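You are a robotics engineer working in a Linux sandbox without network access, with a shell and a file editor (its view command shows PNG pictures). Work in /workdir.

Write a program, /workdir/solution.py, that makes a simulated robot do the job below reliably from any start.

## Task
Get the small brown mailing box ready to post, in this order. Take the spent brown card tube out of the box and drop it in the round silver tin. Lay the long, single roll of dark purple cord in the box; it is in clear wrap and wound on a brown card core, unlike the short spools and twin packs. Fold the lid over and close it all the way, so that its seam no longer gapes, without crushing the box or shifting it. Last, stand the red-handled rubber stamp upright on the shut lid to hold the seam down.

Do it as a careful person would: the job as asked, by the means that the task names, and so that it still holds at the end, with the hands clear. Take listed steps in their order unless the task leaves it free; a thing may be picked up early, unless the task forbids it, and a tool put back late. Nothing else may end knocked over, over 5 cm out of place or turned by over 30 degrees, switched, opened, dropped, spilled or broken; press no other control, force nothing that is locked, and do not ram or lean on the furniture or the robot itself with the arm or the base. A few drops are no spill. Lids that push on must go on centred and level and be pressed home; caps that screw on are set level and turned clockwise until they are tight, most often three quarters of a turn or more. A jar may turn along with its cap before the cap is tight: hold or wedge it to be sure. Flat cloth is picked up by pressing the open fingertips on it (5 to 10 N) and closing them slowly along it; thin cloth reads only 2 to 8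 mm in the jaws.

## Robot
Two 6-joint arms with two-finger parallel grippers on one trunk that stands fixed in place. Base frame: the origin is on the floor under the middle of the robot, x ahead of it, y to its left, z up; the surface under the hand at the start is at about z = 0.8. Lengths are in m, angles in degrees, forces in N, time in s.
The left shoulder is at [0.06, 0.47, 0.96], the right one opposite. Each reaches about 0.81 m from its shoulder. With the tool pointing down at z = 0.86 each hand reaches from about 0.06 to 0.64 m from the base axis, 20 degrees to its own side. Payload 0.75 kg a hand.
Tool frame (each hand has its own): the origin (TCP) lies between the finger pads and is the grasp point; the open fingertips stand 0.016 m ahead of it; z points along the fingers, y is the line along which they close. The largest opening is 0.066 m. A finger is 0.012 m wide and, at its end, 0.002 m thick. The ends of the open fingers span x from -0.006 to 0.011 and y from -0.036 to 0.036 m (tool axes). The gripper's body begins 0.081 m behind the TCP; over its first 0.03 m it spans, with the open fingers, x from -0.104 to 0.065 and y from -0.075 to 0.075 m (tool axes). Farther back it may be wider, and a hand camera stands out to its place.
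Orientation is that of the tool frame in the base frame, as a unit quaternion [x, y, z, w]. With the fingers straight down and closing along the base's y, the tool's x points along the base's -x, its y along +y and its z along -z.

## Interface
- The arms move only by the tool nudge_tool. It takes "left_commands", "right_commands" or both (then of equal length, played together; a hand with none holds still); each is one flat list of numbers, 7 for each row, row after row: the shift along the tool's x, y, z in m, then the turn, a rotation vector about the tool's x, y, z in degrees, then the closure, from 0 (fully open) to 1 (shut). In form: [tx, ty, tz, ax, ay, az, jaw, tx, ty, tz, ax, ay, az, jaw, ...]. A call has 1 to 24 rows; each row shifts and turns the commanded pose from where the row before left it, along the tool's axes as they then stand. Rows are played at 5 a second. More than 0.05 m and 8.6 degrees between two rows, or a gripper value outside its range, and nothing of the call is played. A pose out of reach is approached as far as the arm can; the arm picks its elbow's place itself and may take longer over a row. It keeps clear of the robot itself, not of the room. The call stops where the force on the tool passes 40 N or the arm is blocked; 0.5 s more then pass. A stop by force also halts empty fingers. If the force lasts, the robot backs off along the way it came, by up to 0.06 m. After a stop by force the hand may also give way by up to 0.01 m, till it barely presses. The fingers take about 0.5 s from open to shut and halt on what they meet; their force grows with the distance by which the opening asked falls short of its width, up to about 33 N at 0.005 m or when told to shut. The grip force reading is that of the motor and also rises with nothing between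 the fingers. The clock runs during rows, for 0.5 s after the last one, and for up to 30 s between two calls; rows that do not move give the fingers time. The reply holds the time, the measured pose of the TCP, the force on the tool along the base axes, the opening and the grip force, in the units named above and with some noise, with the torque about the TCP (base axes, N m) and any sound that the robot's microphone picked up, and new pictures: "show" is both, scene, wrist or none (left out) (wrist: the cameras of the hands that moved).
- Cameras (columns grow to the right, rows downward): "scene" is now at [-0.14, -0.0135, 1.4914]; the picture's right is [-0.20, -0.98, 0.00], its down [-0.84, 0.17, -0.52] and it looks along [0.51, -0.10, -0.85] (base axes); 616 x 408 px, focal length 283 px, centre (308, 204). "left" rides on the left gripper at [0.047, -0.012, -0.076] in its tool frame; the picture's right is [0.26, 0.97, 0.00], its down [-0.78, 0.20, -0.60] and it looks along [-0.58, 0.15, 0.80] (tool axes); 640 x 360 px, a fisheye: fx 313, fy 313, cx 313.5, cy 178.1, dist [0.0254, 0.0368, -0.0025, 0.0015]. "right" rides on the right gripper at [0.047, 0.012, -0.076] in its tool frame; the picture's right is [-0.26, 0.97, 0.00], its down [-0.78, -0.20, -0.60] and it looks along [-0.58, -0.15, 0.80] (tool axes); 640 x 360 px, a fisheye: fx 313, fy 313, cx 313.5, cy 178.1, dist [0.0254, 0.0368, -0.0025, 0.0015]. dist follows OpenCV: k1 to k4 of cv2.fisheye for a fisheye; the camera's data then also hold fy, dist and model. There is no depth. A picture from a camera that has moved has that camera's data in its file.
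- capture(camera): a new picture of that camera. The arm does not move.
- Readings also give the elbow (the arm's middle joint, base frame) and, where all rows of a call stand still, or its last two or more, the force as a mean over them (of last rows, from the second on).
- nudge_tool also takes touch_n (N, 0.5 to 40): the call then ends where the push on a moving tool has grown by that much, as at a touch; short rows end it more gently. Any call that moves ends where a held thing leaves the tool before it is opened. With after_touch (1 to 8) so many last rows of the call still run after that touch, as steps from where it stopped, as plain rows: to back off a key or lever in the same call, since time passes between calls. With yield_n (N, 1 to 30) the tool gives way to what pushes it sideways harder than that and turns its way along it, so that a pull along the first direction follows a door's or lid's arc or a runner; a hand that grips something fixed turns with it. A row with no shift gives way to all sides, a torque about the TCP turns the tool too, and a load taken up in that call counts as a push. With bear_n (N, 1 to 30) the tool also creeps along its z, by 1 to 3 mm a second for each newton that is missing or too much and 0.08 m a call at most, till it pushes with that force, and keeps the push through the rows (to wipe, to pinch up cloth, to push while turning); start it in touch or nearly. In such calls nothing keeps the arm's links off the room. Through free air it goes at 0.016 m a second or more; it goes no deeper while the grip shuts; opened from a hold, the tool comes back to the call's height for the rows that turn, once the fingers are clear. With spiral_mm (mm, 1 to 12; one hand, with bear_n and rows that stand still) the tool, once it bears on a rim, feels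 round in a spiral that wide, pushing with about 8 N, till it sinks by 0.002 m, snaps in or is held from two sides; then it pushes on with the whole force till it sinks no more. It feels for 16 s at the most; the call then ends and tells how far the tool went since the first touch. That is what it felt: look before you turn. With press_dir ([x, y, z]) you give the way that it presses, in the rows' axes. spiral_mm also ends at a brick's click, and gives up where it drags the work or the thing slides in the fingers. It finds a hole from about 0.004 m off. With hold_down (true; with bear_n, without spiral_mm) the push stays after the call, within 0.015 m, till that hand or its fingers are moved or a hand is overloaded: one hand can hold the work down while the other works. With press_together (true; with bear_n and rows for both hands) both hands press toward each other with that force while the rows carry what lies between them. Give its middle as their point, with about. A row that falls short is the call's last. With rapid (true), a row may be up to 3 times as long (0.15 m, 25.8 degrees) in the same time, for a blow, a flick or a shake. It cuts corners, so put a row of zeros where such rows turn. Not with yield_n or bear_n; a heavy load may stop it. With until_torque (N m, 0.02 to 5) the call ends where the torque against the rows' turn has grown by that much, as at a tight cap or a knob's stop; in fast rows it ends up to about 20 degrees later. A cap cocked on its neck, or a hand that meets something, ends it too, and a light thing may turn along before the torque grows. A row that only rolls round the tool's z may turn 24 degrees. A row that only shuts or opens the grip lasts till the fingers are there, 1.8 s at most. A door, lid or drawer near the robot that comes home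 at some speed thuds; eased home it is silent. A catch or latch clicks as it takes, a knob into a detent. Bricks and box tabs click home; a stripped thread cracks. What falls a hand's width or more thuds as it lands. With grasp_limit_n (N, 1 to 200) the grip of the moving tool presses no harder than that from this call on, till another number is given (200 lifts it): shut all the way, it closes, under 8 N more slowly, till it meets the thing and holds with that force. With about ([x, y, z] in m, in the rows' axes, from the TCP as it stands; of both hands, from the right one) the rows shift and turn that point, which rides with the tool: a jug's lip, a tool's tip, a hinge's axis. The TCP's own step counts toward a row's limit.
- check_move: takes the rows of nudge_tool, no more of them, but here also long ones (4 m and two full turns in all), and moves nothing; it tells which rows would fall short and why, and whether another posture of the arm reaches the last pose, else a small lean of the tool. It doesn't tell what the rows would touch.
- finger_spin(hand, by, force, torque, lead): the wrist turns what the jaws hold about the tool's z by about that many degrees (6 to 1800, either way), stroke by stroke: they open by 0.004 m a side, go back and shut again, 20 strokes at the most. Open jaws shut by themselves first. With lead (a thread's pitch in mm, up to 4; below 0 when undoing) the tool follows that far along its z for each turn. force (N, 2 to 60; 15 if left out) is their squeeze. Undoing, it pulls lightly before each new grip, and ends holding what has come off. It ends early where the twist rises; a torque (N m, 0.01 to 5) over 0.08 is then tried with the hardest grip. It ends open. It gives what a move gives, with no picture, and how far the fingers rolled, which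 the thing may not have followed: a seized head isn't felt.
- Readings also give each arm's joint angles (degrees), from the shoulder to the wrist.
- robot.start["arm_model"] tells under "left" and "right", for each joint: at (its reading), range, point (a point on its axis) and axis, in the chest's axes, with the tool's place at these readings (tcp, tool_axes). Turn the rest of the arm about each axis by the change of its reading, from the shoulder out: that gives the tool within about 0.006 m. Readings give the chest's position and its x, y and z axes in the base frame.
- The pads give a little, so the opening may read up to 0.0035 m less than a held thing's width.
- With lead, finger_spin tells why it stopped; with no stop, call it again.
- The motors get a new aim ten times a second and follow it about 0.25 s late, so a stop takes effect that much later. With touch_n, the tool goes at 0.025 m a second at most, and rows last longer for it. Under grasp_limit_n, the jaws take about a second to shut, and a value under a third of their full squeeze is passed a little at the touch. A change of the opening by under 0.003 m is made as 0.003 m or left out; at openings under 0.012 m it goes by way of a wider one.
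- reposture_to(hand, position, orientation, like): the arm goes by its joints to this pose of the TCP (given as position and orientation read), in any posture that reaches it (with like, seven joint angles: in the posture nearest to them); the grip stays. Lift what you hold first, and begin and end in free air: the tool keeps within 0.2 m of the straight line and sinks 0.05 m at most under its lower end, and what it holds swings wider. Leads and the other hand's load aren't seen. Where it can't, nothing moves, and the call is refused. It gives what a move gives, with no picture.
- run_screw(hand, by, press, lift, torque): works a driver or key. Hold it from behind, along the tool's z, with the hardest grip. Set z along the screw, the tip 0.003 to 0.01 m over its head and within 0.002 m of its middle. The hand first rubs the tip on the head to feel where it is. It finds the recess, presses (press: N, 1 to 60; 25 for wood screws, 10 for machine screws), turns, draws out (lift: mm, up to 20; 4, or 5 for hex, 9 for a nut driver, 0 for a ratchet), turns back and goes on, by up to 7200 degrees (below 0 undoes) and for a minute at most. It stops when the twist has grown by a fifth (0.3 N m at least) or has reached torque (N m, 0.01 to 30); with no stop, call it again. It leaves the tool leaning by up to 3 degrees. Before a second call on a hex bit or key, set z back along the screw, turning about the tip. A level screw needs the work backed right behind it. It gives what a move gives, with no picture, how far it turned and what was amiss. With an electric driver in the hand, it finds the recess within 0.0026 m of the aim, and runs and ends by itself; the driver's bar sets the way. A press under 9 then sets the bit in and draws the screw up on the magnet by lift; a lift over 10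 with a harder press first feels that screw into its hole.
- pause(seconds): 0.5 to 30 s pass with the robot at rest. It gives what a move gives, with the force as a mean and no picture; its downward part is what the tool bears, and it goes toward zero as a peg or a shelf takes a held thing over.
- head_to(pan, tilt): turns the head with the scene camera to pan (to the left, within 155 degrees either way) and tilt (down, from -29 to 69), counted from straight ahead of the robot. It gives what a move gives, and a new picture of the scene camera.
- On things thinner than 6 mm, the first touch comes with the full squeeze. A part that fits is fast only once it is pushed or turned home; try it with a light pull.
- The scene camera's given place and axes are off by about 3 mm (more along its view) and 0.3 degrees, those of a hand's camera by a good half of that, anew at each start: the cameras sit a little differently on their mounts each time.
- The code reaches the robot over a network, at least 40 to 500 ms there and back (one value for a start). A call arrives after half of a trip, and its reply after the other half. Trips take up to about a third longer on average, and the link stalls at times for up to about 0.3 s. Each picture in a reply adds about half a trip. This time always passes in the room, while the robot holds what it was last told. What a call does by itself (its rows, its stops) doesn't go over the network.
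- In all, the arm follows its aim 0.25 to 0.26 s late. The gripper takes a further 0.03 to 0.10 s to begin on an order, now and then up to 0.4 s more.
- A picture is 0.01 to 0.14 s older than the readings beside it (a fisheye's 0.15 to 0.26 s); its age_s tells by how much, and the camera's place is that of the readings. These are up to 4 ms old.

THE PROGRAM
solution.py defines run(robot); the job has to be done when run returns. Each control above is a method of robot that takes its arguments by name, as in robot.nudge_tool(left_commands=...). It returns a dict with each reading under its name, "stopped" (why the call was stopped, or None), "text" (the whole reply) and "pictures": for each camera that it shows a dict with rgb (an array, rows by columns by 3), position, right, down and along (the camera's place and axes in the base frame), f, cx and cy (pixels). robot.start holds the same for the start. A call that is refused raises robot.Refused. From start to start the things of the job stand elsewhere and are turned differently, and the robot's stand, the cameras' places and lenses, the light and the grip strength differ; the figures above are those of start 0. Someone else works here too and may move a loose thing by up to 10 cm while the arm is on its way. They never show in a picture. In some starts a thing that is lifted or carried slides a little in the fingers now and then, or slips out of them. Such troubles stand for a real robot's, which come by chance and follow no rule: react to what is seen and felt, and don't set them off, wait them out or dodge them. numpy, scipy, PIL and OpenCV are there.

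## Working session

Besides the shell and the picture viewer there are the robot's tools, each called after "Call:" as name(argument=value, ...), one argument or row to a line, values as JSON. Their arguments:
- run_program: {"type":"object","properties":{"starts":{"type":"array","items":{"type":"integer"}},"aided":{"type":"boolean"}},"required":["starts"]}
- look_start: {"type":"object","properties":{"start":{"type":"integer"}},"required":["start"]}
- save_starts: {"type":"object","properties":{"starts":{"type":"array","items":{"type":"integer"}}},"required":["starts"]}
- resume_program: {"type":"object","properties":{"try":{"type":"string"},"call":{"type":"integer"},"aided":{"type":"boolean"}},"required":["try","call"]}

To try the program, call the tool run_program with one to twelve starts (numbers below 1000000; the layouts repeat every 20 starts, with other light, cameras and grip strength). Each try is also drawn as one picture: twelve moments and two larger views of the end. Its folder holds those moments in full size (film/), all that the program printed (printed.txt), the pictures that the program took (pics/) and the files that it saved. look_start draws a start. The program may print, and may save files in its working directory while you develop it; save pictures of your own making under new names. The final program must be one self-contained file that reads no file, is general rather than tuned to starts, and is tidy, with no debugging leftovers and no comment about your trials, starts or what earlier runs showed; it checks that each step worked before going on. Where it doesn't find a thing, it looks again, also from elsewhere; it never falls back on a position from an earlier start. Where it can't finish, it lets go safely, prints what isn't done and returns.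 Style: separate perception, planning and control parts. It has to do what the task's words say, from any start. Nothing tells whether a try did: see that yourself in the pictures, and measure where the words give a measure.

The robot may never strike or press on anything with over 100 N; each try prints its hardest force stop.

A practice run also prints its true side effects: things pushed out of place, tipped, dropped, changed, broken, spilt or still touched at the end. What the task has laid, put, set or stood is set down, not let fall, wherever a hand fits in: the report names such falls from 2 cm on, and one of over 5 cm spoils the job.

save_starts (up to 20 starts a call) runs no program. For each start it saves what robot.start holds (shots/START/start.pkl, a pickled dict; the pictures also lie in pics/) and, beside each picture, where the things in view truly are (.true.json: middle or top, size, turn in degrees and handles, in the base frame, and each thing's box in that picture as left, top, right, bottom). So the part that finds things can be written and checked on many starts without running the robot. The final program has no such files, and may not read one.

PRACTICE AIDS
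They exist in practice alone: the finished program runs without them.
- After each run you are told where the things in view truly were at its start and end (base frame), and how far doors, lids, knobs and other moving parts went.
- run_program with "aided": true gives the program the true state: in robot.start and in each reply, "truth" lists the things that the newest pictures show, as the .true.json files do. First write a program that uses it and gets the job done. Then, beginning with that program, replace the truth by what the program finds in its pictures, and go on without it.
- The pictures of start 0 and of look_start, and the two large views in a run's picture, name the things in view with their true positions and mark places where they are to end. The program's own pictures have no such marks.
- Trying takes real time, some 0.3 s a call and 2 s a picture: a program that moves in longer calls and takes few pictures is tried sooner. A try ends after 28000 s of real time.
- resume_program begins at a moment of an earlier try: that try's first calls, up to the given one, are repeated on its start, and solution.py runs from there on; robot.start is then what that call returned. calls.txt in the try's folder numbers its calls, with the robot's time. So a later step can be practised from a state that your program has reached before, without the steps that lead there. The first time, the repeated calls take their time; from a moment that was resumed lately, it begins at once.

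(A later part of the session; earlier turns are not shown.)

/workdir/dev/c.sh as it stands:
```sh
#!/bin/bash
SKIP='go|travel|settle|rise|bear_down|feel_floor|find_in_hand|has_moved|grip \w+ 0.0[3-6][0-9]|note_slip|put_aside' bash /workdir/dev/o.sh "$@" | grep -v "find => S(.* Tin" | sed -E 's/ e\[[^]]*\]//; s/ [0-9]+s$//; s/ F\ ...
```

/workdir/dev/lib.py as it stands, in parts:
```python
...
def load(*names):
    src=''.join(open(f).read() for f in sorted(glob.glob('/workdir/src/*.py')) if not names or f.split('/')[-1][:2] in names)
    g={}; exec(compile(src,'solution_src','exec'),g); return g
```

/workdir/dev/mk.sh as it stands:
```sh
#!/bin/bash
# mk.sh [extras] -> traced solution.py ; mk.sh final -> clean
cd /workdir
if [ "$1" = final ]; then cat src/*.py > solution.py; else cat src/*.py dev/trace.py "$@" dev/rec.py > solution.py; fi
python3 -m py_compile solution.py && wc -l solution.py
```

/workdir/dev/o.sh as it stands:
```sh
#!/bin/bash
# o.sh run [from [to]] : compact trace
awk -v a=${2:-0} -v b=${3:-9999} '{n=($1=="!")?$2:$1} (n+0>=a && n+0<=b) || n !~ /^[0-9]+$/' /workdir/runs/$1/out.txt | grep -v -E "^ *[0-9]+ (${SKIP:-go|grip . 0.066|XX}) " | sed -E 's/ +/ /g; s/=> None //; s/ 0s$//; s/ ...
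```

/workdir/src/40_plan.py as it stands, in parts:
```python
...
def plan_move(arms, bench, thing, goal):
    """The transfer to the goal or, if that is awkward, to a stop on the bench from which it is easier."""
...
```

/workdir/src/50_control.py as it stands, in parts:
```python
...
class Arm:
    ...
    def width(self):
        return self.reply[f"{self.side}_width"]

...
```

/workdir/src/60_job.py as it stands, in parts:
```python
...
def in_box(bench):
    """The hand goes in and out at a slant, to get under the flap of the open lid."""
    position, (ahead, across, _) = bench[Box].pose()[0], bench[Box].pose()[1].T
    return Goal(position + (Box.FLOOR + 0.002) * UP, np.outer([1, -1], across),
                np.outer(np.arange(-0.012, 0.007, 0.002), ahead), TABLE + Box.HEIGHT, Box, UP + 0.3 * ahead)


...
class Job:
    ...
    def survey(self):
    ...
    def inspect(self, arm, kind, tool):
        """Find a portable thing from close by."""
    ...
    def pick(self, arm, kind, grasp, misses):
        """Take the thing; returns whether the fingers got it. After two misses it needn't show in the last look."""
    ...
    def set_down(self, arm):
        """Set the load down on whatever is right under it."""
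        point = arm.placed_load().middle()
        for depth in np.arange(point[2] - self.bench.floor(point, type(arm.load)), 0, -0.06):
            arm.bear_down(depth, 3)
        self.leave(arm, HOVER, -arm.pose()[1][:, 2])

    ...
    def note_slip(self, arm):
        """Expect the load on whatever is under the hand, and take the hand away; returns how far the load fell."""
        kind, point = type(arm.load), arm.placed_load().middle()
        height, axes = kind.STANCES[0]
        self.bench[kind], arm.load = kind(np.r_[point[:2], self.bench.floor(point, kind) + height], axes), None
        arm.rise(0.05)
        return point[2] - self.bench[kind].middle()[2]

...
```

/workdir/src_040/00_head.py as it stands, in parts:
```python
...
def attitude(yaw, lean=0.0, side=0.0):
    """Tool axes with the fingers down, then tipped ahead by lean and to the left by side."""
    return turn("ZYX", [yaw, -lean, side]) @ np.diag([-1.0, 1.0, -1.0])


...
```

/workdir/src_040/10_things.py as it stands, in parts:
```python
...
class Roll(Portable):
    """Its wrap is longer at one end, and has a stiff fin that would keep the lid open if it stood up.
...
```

Call:
run_program(
  starts=[212,213,214,215,216,217,218,219,220,221,222,223],
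)

```text
start 212: the program ran to its end; ended at 246 s after 92 calls; force stops 0; side effects: none; picture: runs/045_start212/film.png
truly, at the start (base frame, m): spent card core middle [0.39, 0.0, 0.825], turned -90.0 degrees; scrap tin top [0.463, -0.249, 0.804], turned 11.0 degrees; wrapped purple cone middle [0.444, 0.176, 0.815], turned -90.0 degrees; mailing box top [0.39, 0.0, 0.804], turned 90.0 degrees; mailing box lid middle [0.318, 0.0, 0.901], turned to 110.0 degrees (shut 0.0, open 115.0); rubber stamp middle [0.344, -0.172, 0.839], turned 25.0 degrees; mailing box top top [0.314, 0.0, 0.905], turned 90.0 degrees; kraft mailing box middle [0.39, 0.0, 0.821], turned 90.0 degrees; scrap tin middle [0.463, -0.249, 0.825], turned 11.0 degrees; bench scale tare button middle [0.544, -0.255, 0.819], slid to -0.0 (shut 0.0, open 0.002); whale-fall blue cord spool middle [0.603, 0.089, 0.922], turned -90.0 degrees; prussian blue cord spool middle [0.603, 0.118, 0.922], turned -90.0 degrees; jade blue cord spool middle [0.603, 0.059, 0.922], turned -90.0 degrees; iceland blue cord spool middle [0.603, 0.148, 0.922], turned -90.0 degrees; navy twin pack middle [0.562, -0.06, 0.814], turned -93.0 degrees; kraft sample tray middle [0.62, 0.08, 0.944], turned -90.0 degrees
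truly, at the end (base frame, m): spent card core middle [0.462, -0.252, 0.825], turned 179.0 degrees; scrap tin top [0.463, -0.249, 0.804], turned 11.0 degrees; mailing box top [0.393, -0.001, 0.804], turned 90.0 degrees; mailing box lid middle [0.403, -0.001, 0.842], turned to -0.0 degrees (shut 0.0, open 115.0); rubber stamp middle [0.414, 0.001, 0.883], turned 25.0 degrees; mailing box top top [0.408, -0.001, 0.844], turned 90.0 degrees; sponge middle [0.32, -0.6, 0.816]; scrap tin middle [0.463, -0.249, 0.825], turned 11.0 degrees; spray bottle trigger middle [0.388, -0.807, 1.025], turned to -0.0 degrees (shut 0.0, open 20.0); empty bobbin middle [0.525, 0.59, 0.822], turned 70.0 degrees; wrapped ivory spool middle [0.554, 0.444, 0.814], turned 46.0 degrees; wrapped coral spool middle [0.538, 0.336, 0.814], turned 72.0 degrees; wrapped lilac spool middle [0.527, 0.292, 0.814], turned 174.0 degrees; red cord sample sachet middle [0.55, -0.565, 0.801], turned -86.0 degrees; blue cord cone middle [0.605, 0.5, 0.862], turned -90.0 degrees; blossom twin pack middle [0.585, 0.389, 0.814], turned -52.0 degrees
truly, parts that move: mailing box lid turns from 0 (shut) to 115 (open) degrees: 110 at the start, -0 to 110.4 on the way, -0 at the end; bench scale tare button slides from 0 (shut) to 2 (open) mm: -0 at the start, -0 to -0 on the way, -0 at the end; spray bottle trigger turns from 0 (shut) to 20 (open) degrees: -0 at the start, -0 to -0 on the way, -0 at the end
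The box is ready to post.

start 213: the program ran to its end; ended at 262 s after 91 calls; force stops 0; side effects: none; picture: runs/045_start213/film.png
truly, at the start (base frame, m): scrap tin top [0.463, -0.257, 0.804], turned 7.0 degrees; wrapped purple cone middle [0.444, 0.176, 0.815], turned -90.0 degrees; mailing box lid middle [0.318, 0.0, 0.901], turned to 110.0 degrees (shut 0.0, open 115.0); rubber stamp middle [0.343, -0.354, 0.839], turned -114.0 degrees; mailing box top top [0.314, 0.0, 0.905], turned 90.0 degrees; kraft mailing box middle [0.39, 0.0, 0.821], turned 90.0 degrees; whale-fall blue cord spool middle [0.603, 0.089, 0.922], turned -90.0 degrees; prussian blue cord spool middle [0.603, 0.118, 0.922], turned -90.0 degrees; jade blue cord spool middle [0.603, 0.059, 0.922], turned -90.0 degrees; iceland blue cord spool middle [0.603, 0.148, 0.922], turned -90.0 degrees; scrap tin middle [0.463, -0.257, 0.825], turned 7.0 degrees; kraft sample tray middle [0.62, 0.08, 0.944], turned -90.0 degrees; moonlight blue cord spool middle [0.632, 0.088, 0.956], turned -90.0 degrees; wave blue cord spool middle [0.632, 0.118, 0.956], turned -90.0 degrees; wrapped dusky rose spool middle [0.549, 0.158, 0.815], turned -17.0 degrees; sea blue cord spool middle [0.632, 0.147, 0.956], turned -90.0 degrees
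truly, at the end (base frame, m): spent card core middle [0.456, -0.258, 0.825], turned 179.0 degrees; scrap tin top [0.463, -0.257, 0.804], turned 6.0 degrees; wrapped purple cone middle [0.388, 0.0, 0.818], turned -180.0 degrees; mailing box top [0.391, 0.002, 0.804], turned 90.0 degrees; mailing box lid middle [0.4, 0.002, 0.842], turned to -0.0 degrees (shut 0.0, open 115.0); rubber stamp middle [0.412, 0.004, 0.883], turned -68.0 degrees; mailing box top top [0.406, 0.002, 0.844], turned 90.0 degrees; sponge middle [0.32, -0.6, 0.816]; scrap tin middle [0.463, -0.257, 0.825], turned 6.0 degrees; empty bobbin middle [0.525, 0.59, 0.822], turned 70.0 degrees; wrapped ivory spool middle [0.554, 0.444, 0.814], turned 46.0 degrees; wrapped coral spool middle [0.538, 0.336, 0.814], turned 72.0 degrees; wrapped lilac spool middle [0.527, 0.292, 0.814], turned 174.0 degrees; red cord sample sachet middle [0.55, -0.565, 0.801], turned -86.0 degrees; blue cord cone middle [0.605, 0.5, 0.862], turned -90.0 degrees; blossom twin pack middle [0.585, 0.389, 0.814], turned -52.0 degrees
truly, parts that move: mailing box lid turns from 0 (shut) to 115 (open) degrees: 110 at the start, -0 to 110.1 on the way, -0 at the end; bench scale tare button slides from 0 (shut) to 2 (open) mm: -0 at the start, -0 to -0 on the way, -0 at the end; spray bottle trigger turns from 0 (shut) to 20 (open) degrees: -0 at the start, -0 to -0 on the way, -0 at the end
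The box is ready to post.

start 214: the program ran to its end; ended at 235 s after 95 calls; force stops 0; side effects: none; picture: runs/045_start214/film.png
truly, at the start (base frame, m): spent card core middle [0.39, 0.0, 0.825], turned -90.0 degrees; scrap tin top [0.395, -0.237, 0.804], turned 3.0 degrees; wrapped purple cone middle [0.444, 0.176, 0.815], turned -90.0 degrees; mailing box top [0.39, 0.0, 0.804], turned 90.0 degrees; mailing box lid middle [0.318, 0.0, 0.901], turned to 110.0 degrees (shut 0.0, open 115.0); rubber stamp middle [0.451, -0.36, 0.839], turned 31.0 degrees; mailing box top top [0.314, 0.0, 0.905], turned 90.0 degrees; kraft mailing box middle [0.39, 0.0, 0.821], turned 90.0 degrees; scrap tin middle [0.395, -0.237, 0.825], turned 3.0 degrees; whale-fall blue cord spool middle [0.603, 0.089, 0.922], turned -90.0 degrees; prussian blue cord spool middle [0.603, 0.118, 0.922], turned -90.0 degrees; jade blue cord spool middle [0.603, 0.059, 0.922], turned -90.0 degrees; iceland blue cord spool middle [0.603, 0.148, 0.922], turned -90.0 degrees; kraft sample tray middle [0.62, 0.08, 0.944], turned -90.0 degrees; moonlight blue cord spool middle [0.632, 0.088, 0.956], turned -90.0 degrees; wave blue cord spool middle [0.632, 0.118, 0.956], turned -90.0 degrees
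truly, at the end (base frame, m): spent card core middle [0.39, -0.241, 0.825], turned 180.0 degrees; scrap tin top [0.395, -0.237, 0.804], turned 3.0 degrees; wrapped purple cone middle [0.388, 0.001, 0.818], turned -179.0 degrees; mailing box top [0.39, 0.001, 0.804], turned 90.0 degrees; mailing box lid middle [0.399, 0.001, 0.842], turned to -0.0 degrees (shut 0.0, open 115.0); rubber stamp middle [0.412, 0.003, 0.883], turned 76.0 degrees; mailing box top top [0.405, 0.001, 0.844], turned 90.0 degrees; sponge middle [0.32, -0.6, 0.816]; scrap tin middle [0.395, -0.237, 0.825], turned 3.0 degrees; wrapped ivory spool middle [0.554, 0.444, 0.814], turned 46.0 degrees; wrapped coral spool middle [0.538, 0.336, 0.814], turned 72.0 degrees; wrapped lilac spool middle [0.527, 0.292, 0.814], turned 174.0 degrees; red cord sample sachet middle [0.55, -0.565, 0.801], turned -86.0 degrees; blue cord cone middle [0.605, 0.5, 0.862], turned -90.0 degrees; blossom twin pack middle [0.585, 0.389, 0.814], turned -52.0 degrees; green cord sample sachet middle [0.54, -0.645, 0.801], turned -96.0 degrees
truly, parts that move: mailing box lid turns from 0 (shut) to 115 (open) degrees: 110 at the start, -0 to 110.1 on the way, -0 at the end; bench scale tare button slides from 0 (shut) to 2 (open) mm: -0 at the start, -0 to -0 on the way, -0 at the end; spray bottle trigger turns from 0 (shut) to 20 (open) degrees: -0 at the start, -0 to -0 on the way, -0 at the end; printer power switch turns from -12 (shut) to 12 (open) degrees: -12 at the start, -12 to -12 on the way, -12 at the end; print button slides from 0 (shut) to 2 (open) mm: -0 at the start, -0 to -0 on the way, -0 at the end
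The box is ready to post.

start 215: the program ran to its end; ended at 232 s after 92 calls; force stops 0; side effects: none; picture: runs/045_start215/film.png
truly, at the start (base frame, m): spent card core middle [0.39, 0.05, 0.825], turned -90.0 degrees; scrap tin top [0.296, -0.128, 0.804], turned -77.0 degrees; wrapped purple cone middle [0.444, 0.226, 0.815], turned -90.0 degrees; mailing box top [0.39, 0.05, 0.804], turned 90.0 degrees; mailing box lid middle [0.318, 0.05, 0.901], turned to 110.0 degrees (shut 0.0, open 115.0); rubber stamp middle [0.394, -0.27, 0.839], turned 16.0 degrees; mailing box top top [0.314, 0.05, 0.905], turned 90.0 degrees; scrap tin middle [0.296, -0.128, 0.825], turned -77.0 degrees; kraft mailing box middle [0.39, 0.05, 0.821], turned 90.0 degrees; prussian blue cord spool middle [0.603, 0.168, 0.922], turned -90.0 degrees; iceland blue cord spool middle [0.603, 0.198, 0.922], turned -90.0 degrees; whale-fall blue cord spool middle [0.603, 0.139, 0.922], turned -90.0 degrees; jade blue cord spool middle [0.603, 0.109, 0.922], turned -90.0 degrees; wave blue cord spool middle [0.632, 0.168, 0.956], turned -90.0 degrees; sea blue cord spool middle [0.632, 0.197, 0.956], turned -90.0 degrees; moonlight blue cord spool middle [0.632, 0.138, 0.956], turned -90.0 degrees
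truly, at the end (base frame, m): spent card core middle [0.299, -0.12, 0.826], turned -144.0 degrees; scrap tin top [0.296, -0.128, 0.804], turned -77.0 degrees; mailing box top [0.392, 0.049, 0.804], turned 90.0 degrees; mailing box lid middle [0.401, 0.049, 0.842], turned to -0.0 degrees (shut 0.0, open 115.0); rubber stamp middle [0.419, 0.059, 0.883], turned 61.0 degrees; mailing box top top [0.407, 0.049, 0.844], turned 90.0 degrees; sponge middle [0.32, -0.55, 0.816]; spray bottle trigger middle [0.388, -0.757, 1.025], turned to -0.0 degrees (shut 0.0, open 20.0); scrap tin middle [0.296, -0.128, 0.825], turned -77.0 degrees; wrapped coral spool middle [0.538, 0.386, 0.814], turned 72.0 degrees; wrapped lilac spool middle [0.527, 0.341, 0.814], turned 174.0 degrees; red cord sample sachet middle [0.55, -0.515, 0.801], turned -86.0 degrees; wrapped ivory spool middle [0.554, 0.493, 0.814], turned 46.0 degrees; spray bottle middle [0.42, -0.775, 0.935], turned -30.0 degrees; green cord sample sachet middle [0.54, -0.595, 0.801], turned -96.0 degrees; empty bobbin middle [0.525, 0.64, 0.822], turned 70.0 degrees
truly, parts that move: mailing box lid turns from 0 (shut) to 115 (open) degrees: 110 at the start, -0 to 110.1 on the way, -0 at the end; bench scale tare button slides from 0 (shut) to 2 (open) mm: -0 at the start, -0 to -0 on the way, -0 at the end; spray bottle trigger turns from 0 (shut) to 20 (open) degrees: -0 at the start, -0 to -0 on the way, -0 at the end
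The box is ready to post.

start 216: the program ran to its end; ended at 622 s after 228 calls; force stops 0; side effects: none; picture: runs/045_start216/film.png
truly, at the start (base frame, m): spent card core middle [0.39, 0.0, 0.825], turned -90.0 degrees; scrap tin top [0.408, -0.288, 0.804], turned 116.0 degrees; wrapped purple cone middle [0.444, 0.176, 0.815], turned -90.0 degrees; mailing box top [0.39, 0.0, 0.804], turned 90.0 degrees; mailing box lid middle [0.318, 0.0, 0.901], turned to 110.0 degrees (shut 0.0, open 115.0); rubber stamp middle [0.329, -0.186, 0.839], turned -121.0 degrees; mailing box top top [0.314, 0.0, 0.905], turned 90.0 degrees; kraft mailing box middle [0.39, 0.0, 0.821], turned 90.0 degrees; scrap tin middle [0.408, -0.288, 0.825], turned 116.0 degrees; bench scale tare button middle [0.544, -0.255, 0.819], slid to -0.0 (shut 0.0, open 0.002); jade blue cord spool middle [0.603, 0.059, 0.922], turned -90.0 degrees; whale-fall blue cord spool middle [0.603, 0.089, 0.922], turned -90.0 degrees; prussian blue cord spool middle [0.603, 0.118, 0.922], turned -90.0 degrees; iceland blue cord spool middle [0.603, 0.148, 0.922], turned -90.0 degrees; kraft sample tray middle [0.62, 0.08, 0.944], turned -90.0 degrees; moonlight blue cord spool middle [0.632, 0.088, 0.956], turned -90.0 degrees
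truly, at the end (base frame, m): spent card core middle [0.402, -0.289, 0.825], turned 178.0 degrees; scrap tin top [0.408, -0.288, 0.804], turned 116.0 degrees; wrapped purple cone middle [0.395, 0.02, 0.822], turned -167.0 degrees; mailing box top [0.398, 0.009, 0.804], turned 90.0 degrees; mailing box lid middle [0.407, 0.009, 0.842], turned to -0.0 degrees (shut 0.0, open 115.0); rubber stamp middle [0.416, 0.008, 0.883], turned -106.0 degrees; mailing box top top [0.413, 0.009, 0.844], turned 90.0 degrees; sponge middle [0.32, -0.6, 0.816]; scrap tin middle [0.408, -0.288, 0.825], turned 116.0 degrees; spray bottle trigger middle [0.388, -0.807, 1.025], turned to -0.0 degrees (shut 0.0, open 20.0); empty bobbin middle [0.535, 0.545, 0.822], turned 110.0 degrees; wrapped ivory spool middle [0.554, 0.444, 0.814], turned 46.0 degrees; wrapped coral spool middle [0.538, 0.336, 0.814], turned 72.0 degrees; red cord sample sachet middle [0.55, -0.565, 0.801], turned -86.0 degrees; wrapped lilac spool middle [0.527, 0.292, 0.814], turned 174.0 degrees; blue cord cone middle [0.605, 0.5, 0.862], turned -90.0 degrees
truly, parts that move: mailing box lid turns from 0 (shut) to 115 (open) degrees: 110 at the start, -0 to 111.1 on the way, -0 at the end; bench scale tare button slides from 0 (shut) to 2 (open) mm: -0 at the start, -0 to -0 on the way, -0 at the end; spray bottle trigger turns from 0 (shut) to 20 (open) degrees: -0 at the start, -0 to -0 on the way, -0 at the end
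! 158 stopped in row 4 (left hand): the held thing left the tool; the commanded pose is now the measured one []
! 199 None ['heard: thud']
The box is ready to post.

start 217: the program ran to its end; ended at 213 s after 89 calls; force stops 0; side effects: none; picture: runs/045_start217/film.png
truly, at the start (base frame, m): spent card core middle [0.39, 0.05, 0.825], turned -90.0 degrees; scrap tin top [0.417, -0.159, 0.804], turned 1.0 degrees; wrapped purple cone middle [0.444, 0.226, 0.815], turned -90.0 degrees; mailing box top [0.39, 0.05, 0.804], turned 90.0 degrees; mailing box lid middle [0.318, 0.05, 0.901], turned to 110.0 degrees (shut 0.0, open 115.0); rubber stamp middle [0.346, -0.078, 0.839], turned 81.0 degrees; mailing box top top [0.314, 0.05, 0.905], turned 90.0 degrees; iceland blue cord spool middle [0.603, 0.198, 0.922], turned -90.0 degrees; prussian blue cord spool middle [0.603, 0.168, 0.922], turned -90.0 degrees; whale-fall blue cord spool middle [0.603, 0.139, 0.922], turned -90.0 degrees; sea blue cord spool middle [0.632, 0.197, 0.956], turned -90.0 degrees; wave blue cord spool middle [0.632, 0.168, 0.956], turned -90.0 degrees; jade blue cord spool middle [0.603, 0.109, 0.922], turned -90.0 degrees; moonlight blue cord spool middle [0.632, 0.138, 0.956], turned -90.0 degrees; kraft mailing box middle [0.39, 0.05, 0.821], turned 90.0 degrees; kraft sample tray middle [0.62, 0.13, 0.944], turned -90.0 degrees
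truly, at the end (base frame, m): spent card core middle [0.424, -0.154, 0.815], turned 121.0 degrees; mailing box top [0.392, 0.048, 0.804], turned 90.0 degrees; mailing box lid middle [0.401, 0.048, 0.842], turned to -0.0 degrees (shut 0.0, open 115.0); rubber stamp middle [0.419, 0.044, 0.883], turned 96.0 degrees; mailing box top top [0.407, 0.048, 0.844], turned 90.0 degrees; sponge middle [0.32, -0.55, 0.816]; wrapped coral spool middle [0.538, 0.386, 0.814], turned 72.0 degrees; wrapped lilac spool middle [0.527, 0.342, 0.814], turned 174.0 degrees; wrapped ivory spool middle [0.554, 0.494, 0.814], turned 46.0 degrees; red cord sample sachet middle [0.55, -0.515, 0.801], turned -86.0 degrees; spray bottle middle [0.42, -0.775, 0.935], turned -30.0 degrees; scrap tin middle [0.417, -0.159, 0.825], turned 1.0 degrees; green cord sample sachet middle [0.54, -0.595, 0.801], turned -96.0 degrees; blossom twin pack middle [0.585, 0.439, 0.814], turned -52.0 degrees; blue cord cone middle [0.605, 0.55, 0.862], turned -90.0 degrees
truly, parts that move: mailing box lid turns from 0 (shut) to 115 (open) degrees: 110 at the start, -0 to 110.2 on the way, -0 at the end; bench scale tare button slides from 0 (shut) to 2 (open) mm: -0 at the start, -0 to -0 on the way, -0 at the end; spray bottle trigger turns from 0 (shut) to 20 (open) degrees: -0 at the start, -0 to -0 on the way, -0 at the end
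The box is ready to post.

start 218: the program ran to its end; ended at 325 s after 129 calls; force stops 0; side effects: none; picture: runs/045_start218/film.png
truly, at the start (base frame, m): spent card core middle [0.39, 0.05, 0.825], turned -90.0 degrees; scrap tin top [0.421, -0.076, 0.804], turned 13.0 degrees; wrapped purple cone middle [0.444, 0.226, 0.815], turned -90.0 degrees; mailing box top [0.39, 0.05, 0.804], turned 90.0 degrees; mailing box lid middle [0.318, 0.05, 0.901], turned to 110.0 degrees (shut 0.0, open 115.0); rubber stamp middle [0.38, -0.212, 0.839], turned 82.0 degrees; mailing box top top [0.314, 0.05, 0.905], turned 90.0 degrees; scrap tin middle [0.421, -0.076, 0.825], turned 13.0 degrees; kraft mailing box middle [0.39, 0.05, 0.821], turned 90.0 degrees; iceland blue cord spool middle [0.603, 0.198, 0.922], turned -90.0 degrees; prussian blue cord spool middle [0.603, 0.168, 0.922], turned -90.0 degrees; whale-fall blue cord spool middle [0.603, 0.139, 0.922], turned -90.0 degrees; sea blue cord spool middle [0.632, 0.197, 0.956], turned -90.0 degrees; wave blue cord spool middle [0.632, 0.168, 0.956], turned -90.0 degrees; jade blue cord spool middle [0.603, 0.109, 0.922], turned -90.0 degrees; moonlight blue cord spool middle [0.632, 0.138, 0.956], turned -90.0 degrees
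truly, at the end (base frame, m): spent card core middle [0.426, -0.082, 0.825], turned -25.0 degrees; mailing box top [0.391, 0.051, 0.804], turned 90.0 degrees; mailing box lid middle [0.4, 0.051, 0.842], turned to -0.0 degrees (shut 0.0, open 115.0); rubber stamp middle [0.412, 0.055, 0.883], turned 82.0 degrees; mailing box top top [0.406, 0.051, 0.844], turned 90.0 degrees; sponge middle [0.32, -0.55, 0.816]; spray bottle trigger middle [0.388, -0.757, 1.025], turned to -0.0 degrees (shut 0.0, open 20.0); wrapped coral spool middle [0.538, 0.386, 0.814], turned 72.0 degrees; wrapped lilac spool middle [0.527, 0.341, 0.814], turned 174.0 degrees; wrapped ivory spool middle [0.554, 0.493, 0.814], turned 46.0 degrees; red cord sample sachet middle [0.55, -0.515, 0.801], turned -86.0 degrees; spray bottle middle [0.42, -0.775, 0.935], turned -30.0 degrees; green cord sample sachet middle [0.54, -0.595, 0.801], turned -96.0 degrees; blossom twin pack middle [0.585, 0.439, 0.814], turned -52.0 degrees; blue cord cone middle [0.605, 0.55, 0.862], turned -90.0 degrees
truly, parts that move: mailing box lid turns from 0 (shut) to 115 (open) degrees: 110 at the start, -0 to 110.2 on the way, -0 at the end; bench scale tare button slides from 0 (shut) to 2 (open) mm: -0 at the start, -0 to -0 on the way, -0 at the end; spray bottle trigger turns from 0 (shut) to 20 (open) degrees: -0 at the start, -0 to -0 on the way, -0 at the end
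The box is ready to post.

start 219: the program ran to its end; ended at 312 s after 127 calls; force stops 0; side effects: none; picture: runs/045_start219/film.png
truly, at the start (base frame, m): spent card core middle [0.39, 0.05, 0.825], turned -90.0 degrees; scrap tin top [0.319, -0.092, 0.804], turned 7.0 degrees; wrapped purple cone middle [0.444, 0.226, 0.815], turned -90.0 degrees; mailing box top [0.39, 0.05, 0.804], turned 90.0 degrees; mailing box lid middle [0.318, 0.05, 0.901], turned to 110.0 degrees (shut 0.0, open 115.0); rubber stamp middle [0.344, -0.358, 0.839], turned 59.0 degrees; mailing box top top [0.314, 0.05, 0.905], turned 90.0 degrees; scrap tin middle [0.319, -0.092, 0.825], turned 7.0 degrees; kraft mailing box middle [0.39, 0.05, 0.821], turned 90.0 degrees; whale-fall blue cord spool middle [0.603, 0.139, 0.922], turned -90.0 degrees; prussian blue cord spool middle [0.603, 0.168, 0.922], turned -90.0 degrees; jade blue cord spool middle [0.603, 0.109, 0.922], turned -90.0 degrees; iceland blue cord spool middle [0.603, 0.198, 0.922], turned -90.0 degrees; moonlight blue cord spool middle [0.632, 0.138, 0.956], turned -90.0 degrees; wave blue cord spool middle [0.632, 0.168, 0.956], turned -90.0 degrees; kraft sample tray middle [0.62, 0.13, 0.944], turned -90.0 degrees
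truly, at the end (base frame, m): spent card core middle [0.313, -0.1, 0.825], turned -145.0 degrees; scrap tin top [0.319, -0.092, 0.804], turned 8.0 degrees; mailing box top [0.39, 0.05, 0.804], turned 90.0 degrees; mailing box lid middle [0.399, 0.05, 0.842], turned to -0.0 degrees (shut 0.0, open 115.0); rubber stamp middle [0.41, 0.058, 0.883], turned 103.0 degrees; mailing box top top [0.405, 0.05, 0.844], turned 90.0 degrees; sponge middle [0.32, -0.55, 0.816]; spray bottle trigger middle [0.388, -0.757, 1.025], turned to -0.0 degrees (shut 0.0, open 20.0); wrapped coral spool middle [0.538, 0.386, 0.814], turned 72.0 degrees; wrapped lilac spool middle [0.527, 0.342, 0.814], turned 174.0 degrees; wrapped ivory spool middle [0.554, 0.494, 0.814], turned 46.0 degrees; spray bottle middle [0.42, -0.775, 0.935], turned -30.0 degrees; red cord sample sachet middle [0.55, -0.515, 0.801], turned -86.0 degrees; empty bobbin middle [0.535, 0.595, 0.822], turned 110.0 degrees; green cord sample sachet middle [0.54, -0.595, 0.801], turned -96.0 degrees; empty bobbin middle [0.525, 0.64, 0.822], turned 70.0 degrees
truly, parts that move: mailing box lid turns from 0 (shut) to 115 (open) degrees: 110 at the start, -0 to 110.1 on the way, -0 at the end; bench scale tare button slides from 0 (shut) to 2 (open) mm: -0 at the start, -0 to -0 on the way, -0 at the end; spray bottle trigger turns from 0 (shut) to 20 (open) degrees: -0 at the start, -0 to -0 on the way, -0 at the end
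The box is ready to post.

start 220: the program ran to its end; ended at 266 s after 109 calls; force stops 0; side effects: none; picture: runs/045_start220/film.png
truly, at the start (base frame, m): spent card core middle [0.39, 0.0, 0.825], turned -90.0 degrees; scrap tin top [0.449, -0.274, 0.804], turned -103.0 degrees; wrapped purple cone middle [0.444, 0.176, 0.815], turned -90.0 degrees; mailing box top [0.39, 0.0, 0.804], turned 90.0 degrees; mailing box lid middle [0.318, 0.0, 0.901], turned to 110.0 degrees (shut 0.0, open 115.0); rubber stamp middle [0.276, -0.201, 0.839], turned -111.0 degrees; mailing box top top [0.314, 0.0, 0.905], turned 90.0 degrees; kraft mailing box middle [0.39, 0.0, 0.821], turned 90.0 degrees; scrap tin middle [0.449, -0.274, 0.825], turned -103.0 degrees; jade blue cord spool middle [0.603, 0.059, 0.922], turned -90.0 degrees; whale-fall blue cord spool middle [0.603, 0.089, 0.922], turned -90.0 degrees; bench scale tare button middle [0.544, -0.255, 0.819], slid to -0.0 (shut 0.0, open 0.002); prussian blue cord spool middle [0.603, 0.118, 0.922], turned -90.0 degrees; iceland blue cord spool middle [0.603, 0.148, 0.922], turned -90.0 degrees; kraft sample tray middle [0.62, 0.08, 0.944], turned -90.0 degrees; moonlight blue cord spool middle [0.632, 0.088, 0.956], turned -90.0 degrees
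truly, at the end (base frame, m): spent card core middle [0.442, -0.278, 0.825], turned -178.0 degrees; scrap tin top [0.449, -0.274, 0.804], turned -103.0 degrees; wrapped purple cone middle [0.383, -0.014, 0.816], turned -5.0 degrees; mailing box top [0.392, 0.0, 0.804], turned 90.0 degrees; mailing box lid middle [0.401, 0.0, 0.842], turned to -0.0 degrees (shut 0.0, open 115.0); rubber stamp middle [0.41, 0.0, 0.883], turned -95.0 degrees; mailing box top top [0.407, 0.0, 0.844], turned 90.0 degrees; sponge middle [0.32, -0.6, 0.816]; scrap tin middle [0.449, -0.274, 0.825], turned -103.0 degrees; wrapped ivory spool middle [0.554, 0.444, 0.814], turned 46.0 degrees; wrapped coral spool middle [0.538, 0.336, 0.814], turned 72.0 degrees; wrapped lilac spool middle [0.527, 0.292, 0.814], turned 174.0 degrees; red cord sample sachet middle [0.55, -0.565, 0.801], turned -86.0 degrees; blue cord cone middle [0.605, 0.5, 0.862], turned -90.0 degrees; blossom twin pack middle [0.585, 0.389, 0.814], turned -52.0 degrees; green cord sample sachet middle [0.54, -0.645, 0.801], turned -96.0 degrees
truly, parts that move: mailing box lid turns from 0 (shut) to 115 (open) degrees: 110 at the start, -0 to 114.9 on the way, -0 at the end; bench scale tare button slides from 0 (shut) to 2 (open) mm: -0 at the start, -0 to -0 on the way, -0 at the end; spray bottle trigger turns from 0 (shut) to 20 (open) degrees: -0 at the start, -0 to -0 on the way, -0 at the end; printer power switch turns from -12 (shut) to 12 (open) degrees: -12 at the start, -12 to -12 on the way, -12 at the end
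! 48 stopped in row 1 (left hand): the held thing left the tool; the commanded pose is now the measured one []
! 83 None ['heard: thud']
The box is ready to post.

start 221: the program ran to its end; ended at 240 s after 92 calls; force stops 0; side effects: none; picture: runs/045_start221/film.png
truly, at the start (base frame, m): spent card core middle [0.39, 0.0, 0.825], turned -90.0 degrees; scrap tin top [0.327, -0.153, 0.804], turned 58.0 degrees; wrapped purple cone middle [0.444, 0.176, 0.815], turned -90.0 degrees; mailing box top [0.39, 0.0, 0.804], turned 90.0 degrees; mailing box lid middle [0.318, 0.0, 0.901], turned to 110.0 degrees (shut 0.0, open 115.0); rubber stamp middle [0.267, -0.297, 0.839], turned 113.0 degrees; mailing box top top [0.314, 0.0, 0.905], turned 90.0 degrees; scrap tin middle [0.327, -0.153, 0.825], turned 58.0 degrees; kraft mailing box middle [0.39, 0.0, 0.821], turned 90.0 degrees; bench scale tare button middle [0.544, -0.255, 0.819], slid to -0.0 (shut 0.0, open 0.002); navy twin pack middle [0.562, -0.06, 0.814], turned -93.0 degrees; whale-fall blue cord spool middle [0.603, 0.089, 0.922], turned -90.0 degrees; jade blue cord spool middle [0.603, 0.059, 0.922], turned -90.0 degrees; prussian blue cord spool middle [0.603, 0.118, 0.922], turned -90.0 degrees; iceland blue cord spool middle [0.603, 0.148, 0.922], turned -90.0 degrees; moonlight blue cord spool middle [0.632, 0.088, 0.956], turned -90.0 degrees
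truly, at the end (base frame, m): spent card core middle [0.322, -0.157, 0.825], turned -150.0 degrees; scrap tin top [0.327, -0.153, 0.804], turned 58.0 degrees; wrapped purple cone middle [0.381, -0.002, 0.818], turned 180.0 degrees; mailing box top [0.391, 0.001, 0.804], turned 90.0 degrees; mailing box lid middle [0.4, 0.001, 0.842], turned to -0.0 degrees (shut 0.0, open 115.0); rubber stamp middle [0.411, 0.004, 0.883], turned 127.0 degrees; mailing box top top [0.406, 0.001, 0.844], turned 90.0 degrees; sponge middle [0.32, -0.6, 0.816]; scrap tin middle [0.327, -0.153, 0.825], turned 58.0 degrees; spray bottle trigger middle [0.388, -0.807, 1.025], turned to -0.0 degrees (shut 0.0, open 20.0); empty bobbin middle [0.525, 0.59, 0.822], turned 70.0 degrees; wrapped ivory spool middle [0.554, 0.443, 0.814], turned 46.0 degrees; wrapped coral spool middle [0.538, 0.336, 0.814], turned 72.0 degrees; wrapped lilac spool middle [0.527, 0.291, 0.814], turned 174.0 degrees; red cord sample sachet middle [0.55, -0.565, 0.801], turned -86.0 degrees; blue cord cone middle [0.605, 0.5, 0.862], turned -90.0 degrees
truly, parts that move: mailing box lid turns from 0 (shut) to 115 (open) degrees: 110 at the start, -0 to 110.2 on the way, -0 at the end; bench scale tare button slides from 0 (shut) to 2 (open) mm: -0 at the start, -0 to -0 on the way, -0 at the end; spray bottle trigger turns from 0 (shut) to 20 (open) degrees: -0 at the start, -0 to -0 on the way, -0 at the end
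! 65 None ['heard: thud']
The box is ready to post.

start 222: the program ran to its end; ended at 376 s after 148 calls; force stops 0; side effects: none; picture: runs/045_start222/film.png
truly, at the start (base frame, m): spent card core middle [0.39, 0.0, 0.825], turned -90.0 degrees; scrap tin top [0.303, -0.207, 0.804], turned -32.0 degrees; wrapped purple cone middle [0.444, 0.176, 0.815], turned -90.0 degrees; mailing box top [0.39, 0.0, 0.804], turned 90.0 degrees; mailing box lid middle [0.318, 0.0, 0.901], turned to 110.0 degrees (shut 0.0, open 115.0); rubber stamp middle [0.41, -0.277, 0.839], turned -136.0 degrees; mailing box top top [0.314, 0.0, 0.905], turned 90.0 degrees; scrap tin middle [0.303, -0.207, 0.825], turned -32.0 degrees; kraft mailing box middle [0.39, 0.0, 0.821], turned 90.0 degrees; bench scale tare button middle [0.544, -0.255, 0.819], slid to -0.0 (shut 0.0, open 0.002); whale-fall blue cord spool middle [0.603, 0.089, 0.922], turned -90.0 degrees; jade blue cord spool middle [0.603, 0.059, 0.922], turned -90.0 degrees; prussian blue cord spool middle [0.603, 0.118, 0.922], turned -90.0 degrees; iceland blue cord spool middle [0.603, 0.148, 0.922], turned -90.0 degrees; kraft sample tray middle [0.62, 0.08, 0.944], turned -90.0 degrees; moonlight blue cord spool middle [0.632, 0.088, 0.956], turned -90.0 degrees
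truly, at the end (base frame, m): spent card core middle [0.299, -0.212, 0.825], turned -165.0 degrees; scrap tin top [0.303, -0.207, 0.804], turned -32.0 degrees; wrapped purple cone middle [0.361, -0.002, 0.819], turned -168.0 degrees; mailing box top [0.374, 0.001, 0.804], turned 100.0 degrees; mailing box lid middle [0.383, 0.003, 0.842], turned to -0.0 degrees (shut 0.0, open 115.0); rubber stamp middle [0.39, 0.002, 0.883], turned -107.0 degrees; mailing box top top [0.389, 0.004, 0.844], turned 100.0 degrees; sponge middle [0.32, -0.6, 0.816]; scrap tin middle [0.303, -0.207, 0.825], turned -32.0 degrees; empty bobbin middle [0.535, 0.545, 0.822], turned 110.0 degrees; empty bobbin middle [0.525, 0.59, 0.822], turned 70.0 degrees; wrapped ivory spool middle [0.554, 0.444, 0.814], turned 46.0 degrees; wrapped coral spool middle [0.538, 0.336, 0.814], turned 72.0 degrees; red cord sample sachet middle [0.55, -0.565, 0.801], turned -86.0 degrees; wrapped lilac spool middle [0.527, 0.292, 0.814], turned 174.0 degrees; blue cord cone middle [0.605, 0.5, 0.862], turned -90.0 degrees
truly, parts that move: mailing box lid turns from 0 (shut) to 115 (open) degrees: 110 at the start, -0 to 110.5 on the way, -0 at the end; bench scale tare button slides from 0 (shut) to 2 (open) mm: -0 at the start, -0 to -0 on the way, -0 at the end; spray bottle trigger turns from 0 (shut) to 20 (open) degrees: -0 at the start, -0 to -0 on the way, -0 at the end
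! 84 stopped in row 4 (left hand): the held thing left the tool; the commanded pose is now the measured one []
The box is ready to post.

start 223: the program ran to its end; ended at 270 s after 104 calls; force stops 0; side effects: none; picture: runs/045_start223/film.png
truly, at the start (base frame, m): spent card core middle [0.39, 0.0, 0.825], turned -90.0 degrees; scrap tin top [0.453, -0.295, 0.804], turned -90.0 degrees; wrapped purple cone middle [0.444, 0.176, 0.815], turned -90.0 degrees; mailing box top [0.39, 0.0, 0.804], turned 90.0 degrees; mailing box lid middle [0.318, 0.0, 0.901], turned to 110.0 degrees (shut 0.0, open 115.0); rubber stamp middle [0.333, -0.304, 0.839], turned 86.0 degrees; mailing box top top [0.314, 0.0, 0.905], turned 90.0 degrees; kraft mailing box middle [0.39, 0.0, 0.821], turned 90.0 degrees; whale-fall blue cord spool middle [0.603, 0.089, 0.922], turned -90.0 degrees; jade blue cord spool middle [0.603, 0.059, 0.922], turned -90.0 degrees; prussian blue cord spool middle [0.603, 0.118, 0.922], turned -90.0 degrees; iceland blue cord spool middle [0.603, 0.148, 0.922], turned -90.0 degrees; kraft sample tray middle [0.62, 0.08, 0.944], turned -90.0 degrees; moonlight blue cord spool middle [0.632, 0.088, 0.956], turned -90.0 degrees; scrap tin middle [0.453, -0.295, 0.825], turned -90.0 degrees; wave blue cord spool middle [0.632, 0.118, 0.956], turned -90.0 degrees
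truly, at the end (base frame, m): spent card core middle [0.448, -0.298, 0.825], turned -134.0 degrees; scrap tin top [0.453, -0.295, 0.804], turned -91.0 degrees; wrapped purple cone middle [0.386, -0.001, 0.819], turned -178.0 degrees; mailing box top [0.391, 0.001, 0.804], turned 90.0 degrees; mailing box lid middle [0.4, 0.001, 0.842], turned to -0.0 degrees (shut 0.0, open 115.0); rubber stamp middle [0.414, 0.004, 0.883], turned 116.0 degrees; mailing box top top [0.406, 0.001, 0.844], turned 90.0 degrees; sponge middle [0.32, -0.6, 0.816]; scrap tin middle [0.453, -0.295, 0.825], turned -91.0 degrees; empty bobbin middle [0.535, 0.545, 0.822], turned 110.0 degrees; empty bobbin middle [0.525, 0.59, 0.822], turned 70.0 degrees; wrapped ivory spool middle [0.554, 0.444, 0.814], turned 46.0 degrees; wrapped coral spool middle [0.538, 0.336, 0.814], turned 72.0 degrees; wrapped lilac spool middle [0.527, 0.292, 0.814], turned 174.0 degrees; red cord sample sachet middle [0.55, -0.565, 0.801], turned -86.0 degrees; blue cord cone middle [0.605, 0.5, 0.862], turned -90.0 degrees
truly, parts that move: mailing box lid turns from 0 (shut) to 115 (open) degrees: 110 at the start, -0 to 110.1 on the way, -0 at the end; bench scale tare button slides from 0 (shut) to 2 (open) mm: -0 at the start, -0 to -0 on the way, -0 at the end; spray bottle trigger turns from 0 (shut) to 20 (open) degrees: -0 at the start, -0 to -0 on the way, -0 at the end
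The box is ready to post.
```

```bash
cd /workdir; for s in 216 222; do echo "=== $s"; bash dev/c.sh 045_start$s 30 200 | grep -v "align => S(... [^B]\|Stamp" | sed -e 's/read_label Roll.*=> /label /' | cut -c1-120 | grep -v "find => S(... Roll" ; done
```

```text
=== 216
 30 put R <30,2,0> => True
 31 find => S(.86 Box[.3876 -.0049] yaw .2 lid 111.2)
 35 find => S(.91 Tube[.4002 -.2955 .8249] z[-.01 -0 1])
 39 find => S(.83 Box[.3876 -.0049] yaw .1 lid 111.1)
 39 align => S(.88 Box[.3876 -.0047] yaw .2 lid 110.4) d[-3 1 -2]
 41 label Roll^[.4273 .1685 .8149] z[-1 -.02 0]
 41 plan_move => T(10.8 L ([.426 .175 .82] <1,18,0>) -> ([.386 .008 .828] <-87,18,-8>) Box)
 48 grip L 0 28.000 at [.4287 .1698 .8179] w.038
 50 pick L 0 => True
 50 put L <-87,18,-8> => False
 50 put L <0,18,0> => False
 50 put L <0,18,0> => False
 50 put L <0,18,0> => False
 50 put L <0,18,0> => False
 53 set_down L
 54 find => S(.90 Box[.3874 -.0049] yaw .1 lid 111.3)
 58 label Roll^[.4376 .1542 .8149] z[-1 -.06 0]
 58 plan_move => T(10.9 L ([.436 .161 .82] <4,18,0>) -> ([.386 .008 .828] <-87,18,-8>) Box)
 64 grip L 0 28.000 at [.4407 .1587 .8198] w.038
 66 pick L 0 => True
 66 put L <-87,18,-8> => False
 66 put L <2,19,0> => False
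 66 put L <2,19,0> => False
 66 put L <2,19,0> => False
 66 put L <2,19,0> => False
 69 set_down L
 70 find => S(.92 Box[.3875 -.0049] yaw .2 lid 111.2)
 74 label Roll^[.4458 .1461 .8149] z[-1 -.09 0]
 74 plan_move => T(10.9 L ([.444 .152 .82] <5,18,0>) -> ([.386 .008 .828] <-87,18,-8>) Box)
 76 pick L 0 => False
 77 find => S(.90 Box[.3875 -.0049] yaw .2 lid 111.2)
 80 label Roll^[.4437 .1477 .8148] z[-1 -.06 0]
 80 plan_move => T(10.9 L ([.442 .154 .82] <3,18,0>) -> ([.386 .008 .828] <-87,18,-8>) Box)
 82 pick L 1 => False
 83 find => S(.92 Box[.3875 -.0048] yaw .2 lid 111.1)
 86 label Roll^[.4431 .1476 .8148] z[-1 -.06 0]
 86 plan_move => T(10.9 L ([.441 .154 .82] <3,18,0>) -> ([.386 .008 .828] <-87,18,-8>) Box)
 92 grip L 0 28.000 at [.4461 .1504 .8187] w.038
 94 pick L 2 => True
 94 put L <-87,18,-8> => False
 94 put L <3,21,-1> => False
 94 put L <3,21,-1> => False
 94 put L <3,21,-1> => False
 94 put L <3,21,-1> => False
 98 set_down L
 99 find => S(.93 Box[.3875 -.0051] yaw .1 lid 111.3)
 103 label Roll^[.4506 .1373 .8152] z[-.99 -.12 0]
 103 plan_move => T(10.9 L ([.448 .144 .82] <7,18,0>) -> ([.386 .008 .828] <-87,18,-8>) Box)
 105 pick L 0 => False
 106 find => S(.97 Box[.3876 -.005] yaw .1 lid 111.2)
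 109 label Roll^[.4488 .1389 .8148] z[-1 -.1 0]
 109 plan_move => T(10.9 L ([.447 .145 .82] <6,18,0>) -> ([.386 .008 .828] <-87,18,-8>) Box)
 111 pick L 1 => False
 112 find => S(.93 Box[.3875 -.0051] yaw .1 lid 111.3)
 115 label Roll^[.4485 .139 .8148] z[-1 -.1 0]
 115 plan_move => T(10.9 L ([.446 .145 .82] <5,18,0>) -> ([.386 .008 .828] <-87,18,-8>) Box)
 122 grip L 0 28.000 at [.4508 .1389 .8185] w.041
 123 pick L 2 => True
 130 align => S(.02 Box[.3876 -.0047] yaw .0 lid 110.4) d[1 -0 1]
 131 find => S(.96 Box[.3878 -.0049] yaw .4 lid 111.1)
 135 lower L ([.386 .004 .828] <-87,19,-8>) => True
 137 put L <-87,18,-8> => True
 140 align => S(.88 Box[.3878 -.0049] yaw -.1 lid 110.9) d[-2 0 1]
 148 align => S(.90 Box[.3878 -.005] yaw -.0 lid 110.8) d[-2 0 2]
 148 label Roll?[.3772 .0197 .8352] z[.04 -.93 -.35]
 148 plan_move => T(11.0 L ([.379 .021 .84] <-73,10,-24>) -> ([.379 .14 .832] <-17,13,-1>) None)
 157 grip L 0 28.000 at [.3793 .0175 .8313] w.044
! 158 stopped in row 4 (L hand): the held thing L the tool
 163 align => S(.94 Box[.3878 -.0047] yaw -.4 lid 110.8) d[-3 1 3]
 163 label Roll^[.3684 .0126 .819] z[-.18 .98 0]
 163 plan_lift => T(15.8 R ([.384 .011 .826] <-79,-30,-8>) -> ([.384 .011 .826] <-79,-30,-8>) Box)
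 175 grip R 0 28.000 at [.3841 .0153 .8211] w.037
 177 pick R 0 => True
 180 set_down R
 181 find => S(.69 Box[.3957 .0025] yaw .1 lid 112.7)
 186 align => S(1.00 Box[.3956 .0022] yaw .3 lid 111.7) d[-0 1 -0]
 188 find => S(-.07 Roll^[.3338 -.1813 .8152] z[.48 .87 0])
 194 align => S(.93 Box[.3954 .0029] yaw .4 lid 112.3) d[1 -1 1]
 194 label Roll^[.3838 .0225 .819] z[-.23 .97 0]
 195 grip R 0 5 at [.2166 -.4499 1.0498] w.000
! 199 None ['heard: thud']
The box is ready to post.
=== 222
 33 find => S(.85 Box[.392 -.001] yaw .6 lid 111.9)
 33 align => S(.98 Box[.3922 -.001] yaw .4 lid 110.5) d[4 0 2]
 35 label Roll^[.4356 .1677 .8149] z[-1 -.02 0]
 35 plan_move => T(10.5 L ([.434 .174 .82] <1,18,0>) -> ([.391 .012 .828] <-87,18,-8>) Box)
 37 pick L 0 => False
 38 find => S(.95 Box[.3918 -.0017] yaw .2 lid 111.9)
 41 label Roll?[.4116 .0924 .8149] z[-1 -0 -0]
 41 plan_move => T(inf None None -> None Box)
 41 plan_nudge => (L ([.464 .066 .837] <-90,18,-8>) [-.042 .024 0])
 42 grip L 0 at [.4183 .1664 .9151] w.000
 49 nudge Roll => True
 50 find => S(.79 Box[.3748 .0001] yaw 10.7 lid 111.4)
 54 align => S(.84 Box[.3749 -.0003] yaw 10.6 lid 109.8) d[-1 2 2]
 54 label Roll?[.3773 .0944 .8152] z[-1 .01 -0]
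 54 plan_move => T(26.8 L ([.347 .109 .822] <0,2,-8>) -> ([.37 .03 .83] <-79,2,-8>) Box)
 61 grip L 0 28.000 at [.3466 .1104 .82] w.031
 62 pick L 0 => True
 66 lower L ([.349 .154 .822] <0,2,-7>) => True
 68 put L <0,2,-7> => True
 73 tip_over L
 74 find => S(.96 Box[.3749 -.0007] yaw 10.1 lid 111.6)
 77 label Roll^[.3861 .1703 .8149] z[-1 .09 0]
 77 plan_move => T(9.1 L ([.386 .177 .82] <-5,10,0>) -> ([.366 .011 .83] <-77,10,-15>) Box)
 83 grip L 0 28.000 at [.3876 .1743 .8179] w.041
! 84 stopped in row 4 (L hand): the held thing L the tool
 87 find => S(.97 Box[.3751 -.0006] yaw 10.0 lid 111.3)
 91 label Roll^[.3898 .1674 .8147] z[-.99 .14 0]
 91 plan_move => T(9.0 L ([.39 .174 .82] <-8,10,0>) -> ([.366 .011 .83] <-77,10,-15>) Box)
 97 grip L 0 28.000 at [.3947 .1698 .8181] w.044
 98 pick L 0 => True
 108 align => S(.06 Box[.3748 .0001] yaw 10.8 lid 110.5) d[-1 1 -2]
 109 find => S(.93 Box[.3759 -.0011] yaw 10.1 lid 111.7)
 111 lower L ([.367 .005 .83] <-76,10,-16>) => True
 113 put L <-77,10,-15> => True
 116 align => S(.87 Box[.375 .0001] yaw 10.3 lid 110.8) d[-0 -0 2]
 116 label Roll^[.3528 .0051 .8189] z[-.21 .98 0]
 117 grip R 0 5 at [.2162 -.4517 1.0472] w.000
 127 find => S(.91 Box[.3771 -.0012] yaw 10.3 lid -.5)
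 127 align => S(.98 Box[.3747 -.0001] yaw 10.3 lid .1) d[-4 4 -0]
 128 find => S(.89 Box[.3769 -.0011] yaw 10.2 lid -.4)
 130 plan_move => T(.3 R ([.412 -.276 .863] <30,18,0>) -> ([.392 .003 .905] <60,19,0>) Box)
 135 grip R 0 20.000 at [.4126 -.2725 .8633] w.024
 138 align => S(.49 Box[.3748 .0001] yaw 10.3 lid 1.1) d[1 0 0]
 139 find => S(.95 Box[.377 -.0017] yaw 10.1 lid -.2)
 142 lower R ([.393 .003 .909] <59,18,4>) => True
 144 put R <60,19,0> => True
 147 align => S(.99 Box[.3747 .0001] yaw 10.4 lid .5) d[1 -1 -1]
The box is ready to post.
```

```bash
cd /workdir; ls runs/045_start220; bash dev/c.sh 045_start220 44 80 | grep -v "align => S(... [^B]\|Stamp" | sed -e 's/read_label Roll.*=> /label /' | cut -c1-120 | grep -v "find =>"; cat > dev/exp10.py <<'E'


# practice only: take the roll several times with different aims, and note how it sits in the fingers
def _exp():
    def do(self):
        self.survey()
        arm = self.arms[0]; tool = attitude(0, 18)
        order = [0.0, 0.002, 0.004] * 2
        k = int(abs(self.robot.start['left_position'][0]) * 1e4) % 3
        for off in order[k:] + order[:k]:
            Roll.handle = lambda self, off=off: self.flat * np.array([0, off, 0])
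            for misses in range(3):
                self.inspect(arm, Roll, tool)
                plan = plan_move(self.arms, self.bench, self.bench[Roll], in_box(self.bench))
                if not plan.arm: return
                try:
                    if self.pick(plan.arm, Roll, plan.grasp, misses):
                        print(' %3d AIM %.4f %s %.4f %.4f' % (len(REC.log) - 1, off, plan.arm.load.flat, plan.arm.taken_at, plan.arm.width()))
                        self.set_down(plan.arm); break
                except Slipped: self.note_slip(plan.arm)
    Job.do = do
_exp()
E
bash dev/mk.sh dev/exp10.py
```

```text
calls.txt
film
film.png
log.pkl
out.txt
pics
printed.txt
solution.py
! 48 stopped in row 1 (L hand): the held thing L the tool
 55 label Roll?[.3639 .1467 .8151] z[.82 -.57 0]
 55 plan_move => T(10.0 L ([.362 .148 .824] <-35,18,0>) -> ([.379 .006 .83] <-87,18,-8>) Box)
 61 grip L 0 28.000 at [.3644 .1468 .8183] w.044
 62 pick L 0 => True
 70 align => S(.03 Box[.3802 .0032] yaw .8 lid 109.9) d[-6 -3 -4]
 73 lower L ([.378 .003 .828] <-87,18,-8>) => True
 75 put L <-87,18,-8> => True
 78 align => S(.95 Box[.3804 .0032] yaw -.1 lid 116.2) d[-3 -2 2]
 78 label Roll?[.3774 -.0014 .8191] z[-.09 -1 -0]
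 79 grip R 0 5 at [.2168 -.4498 1.0481] w.000
The box is ready to post.
1836 solution.py
```

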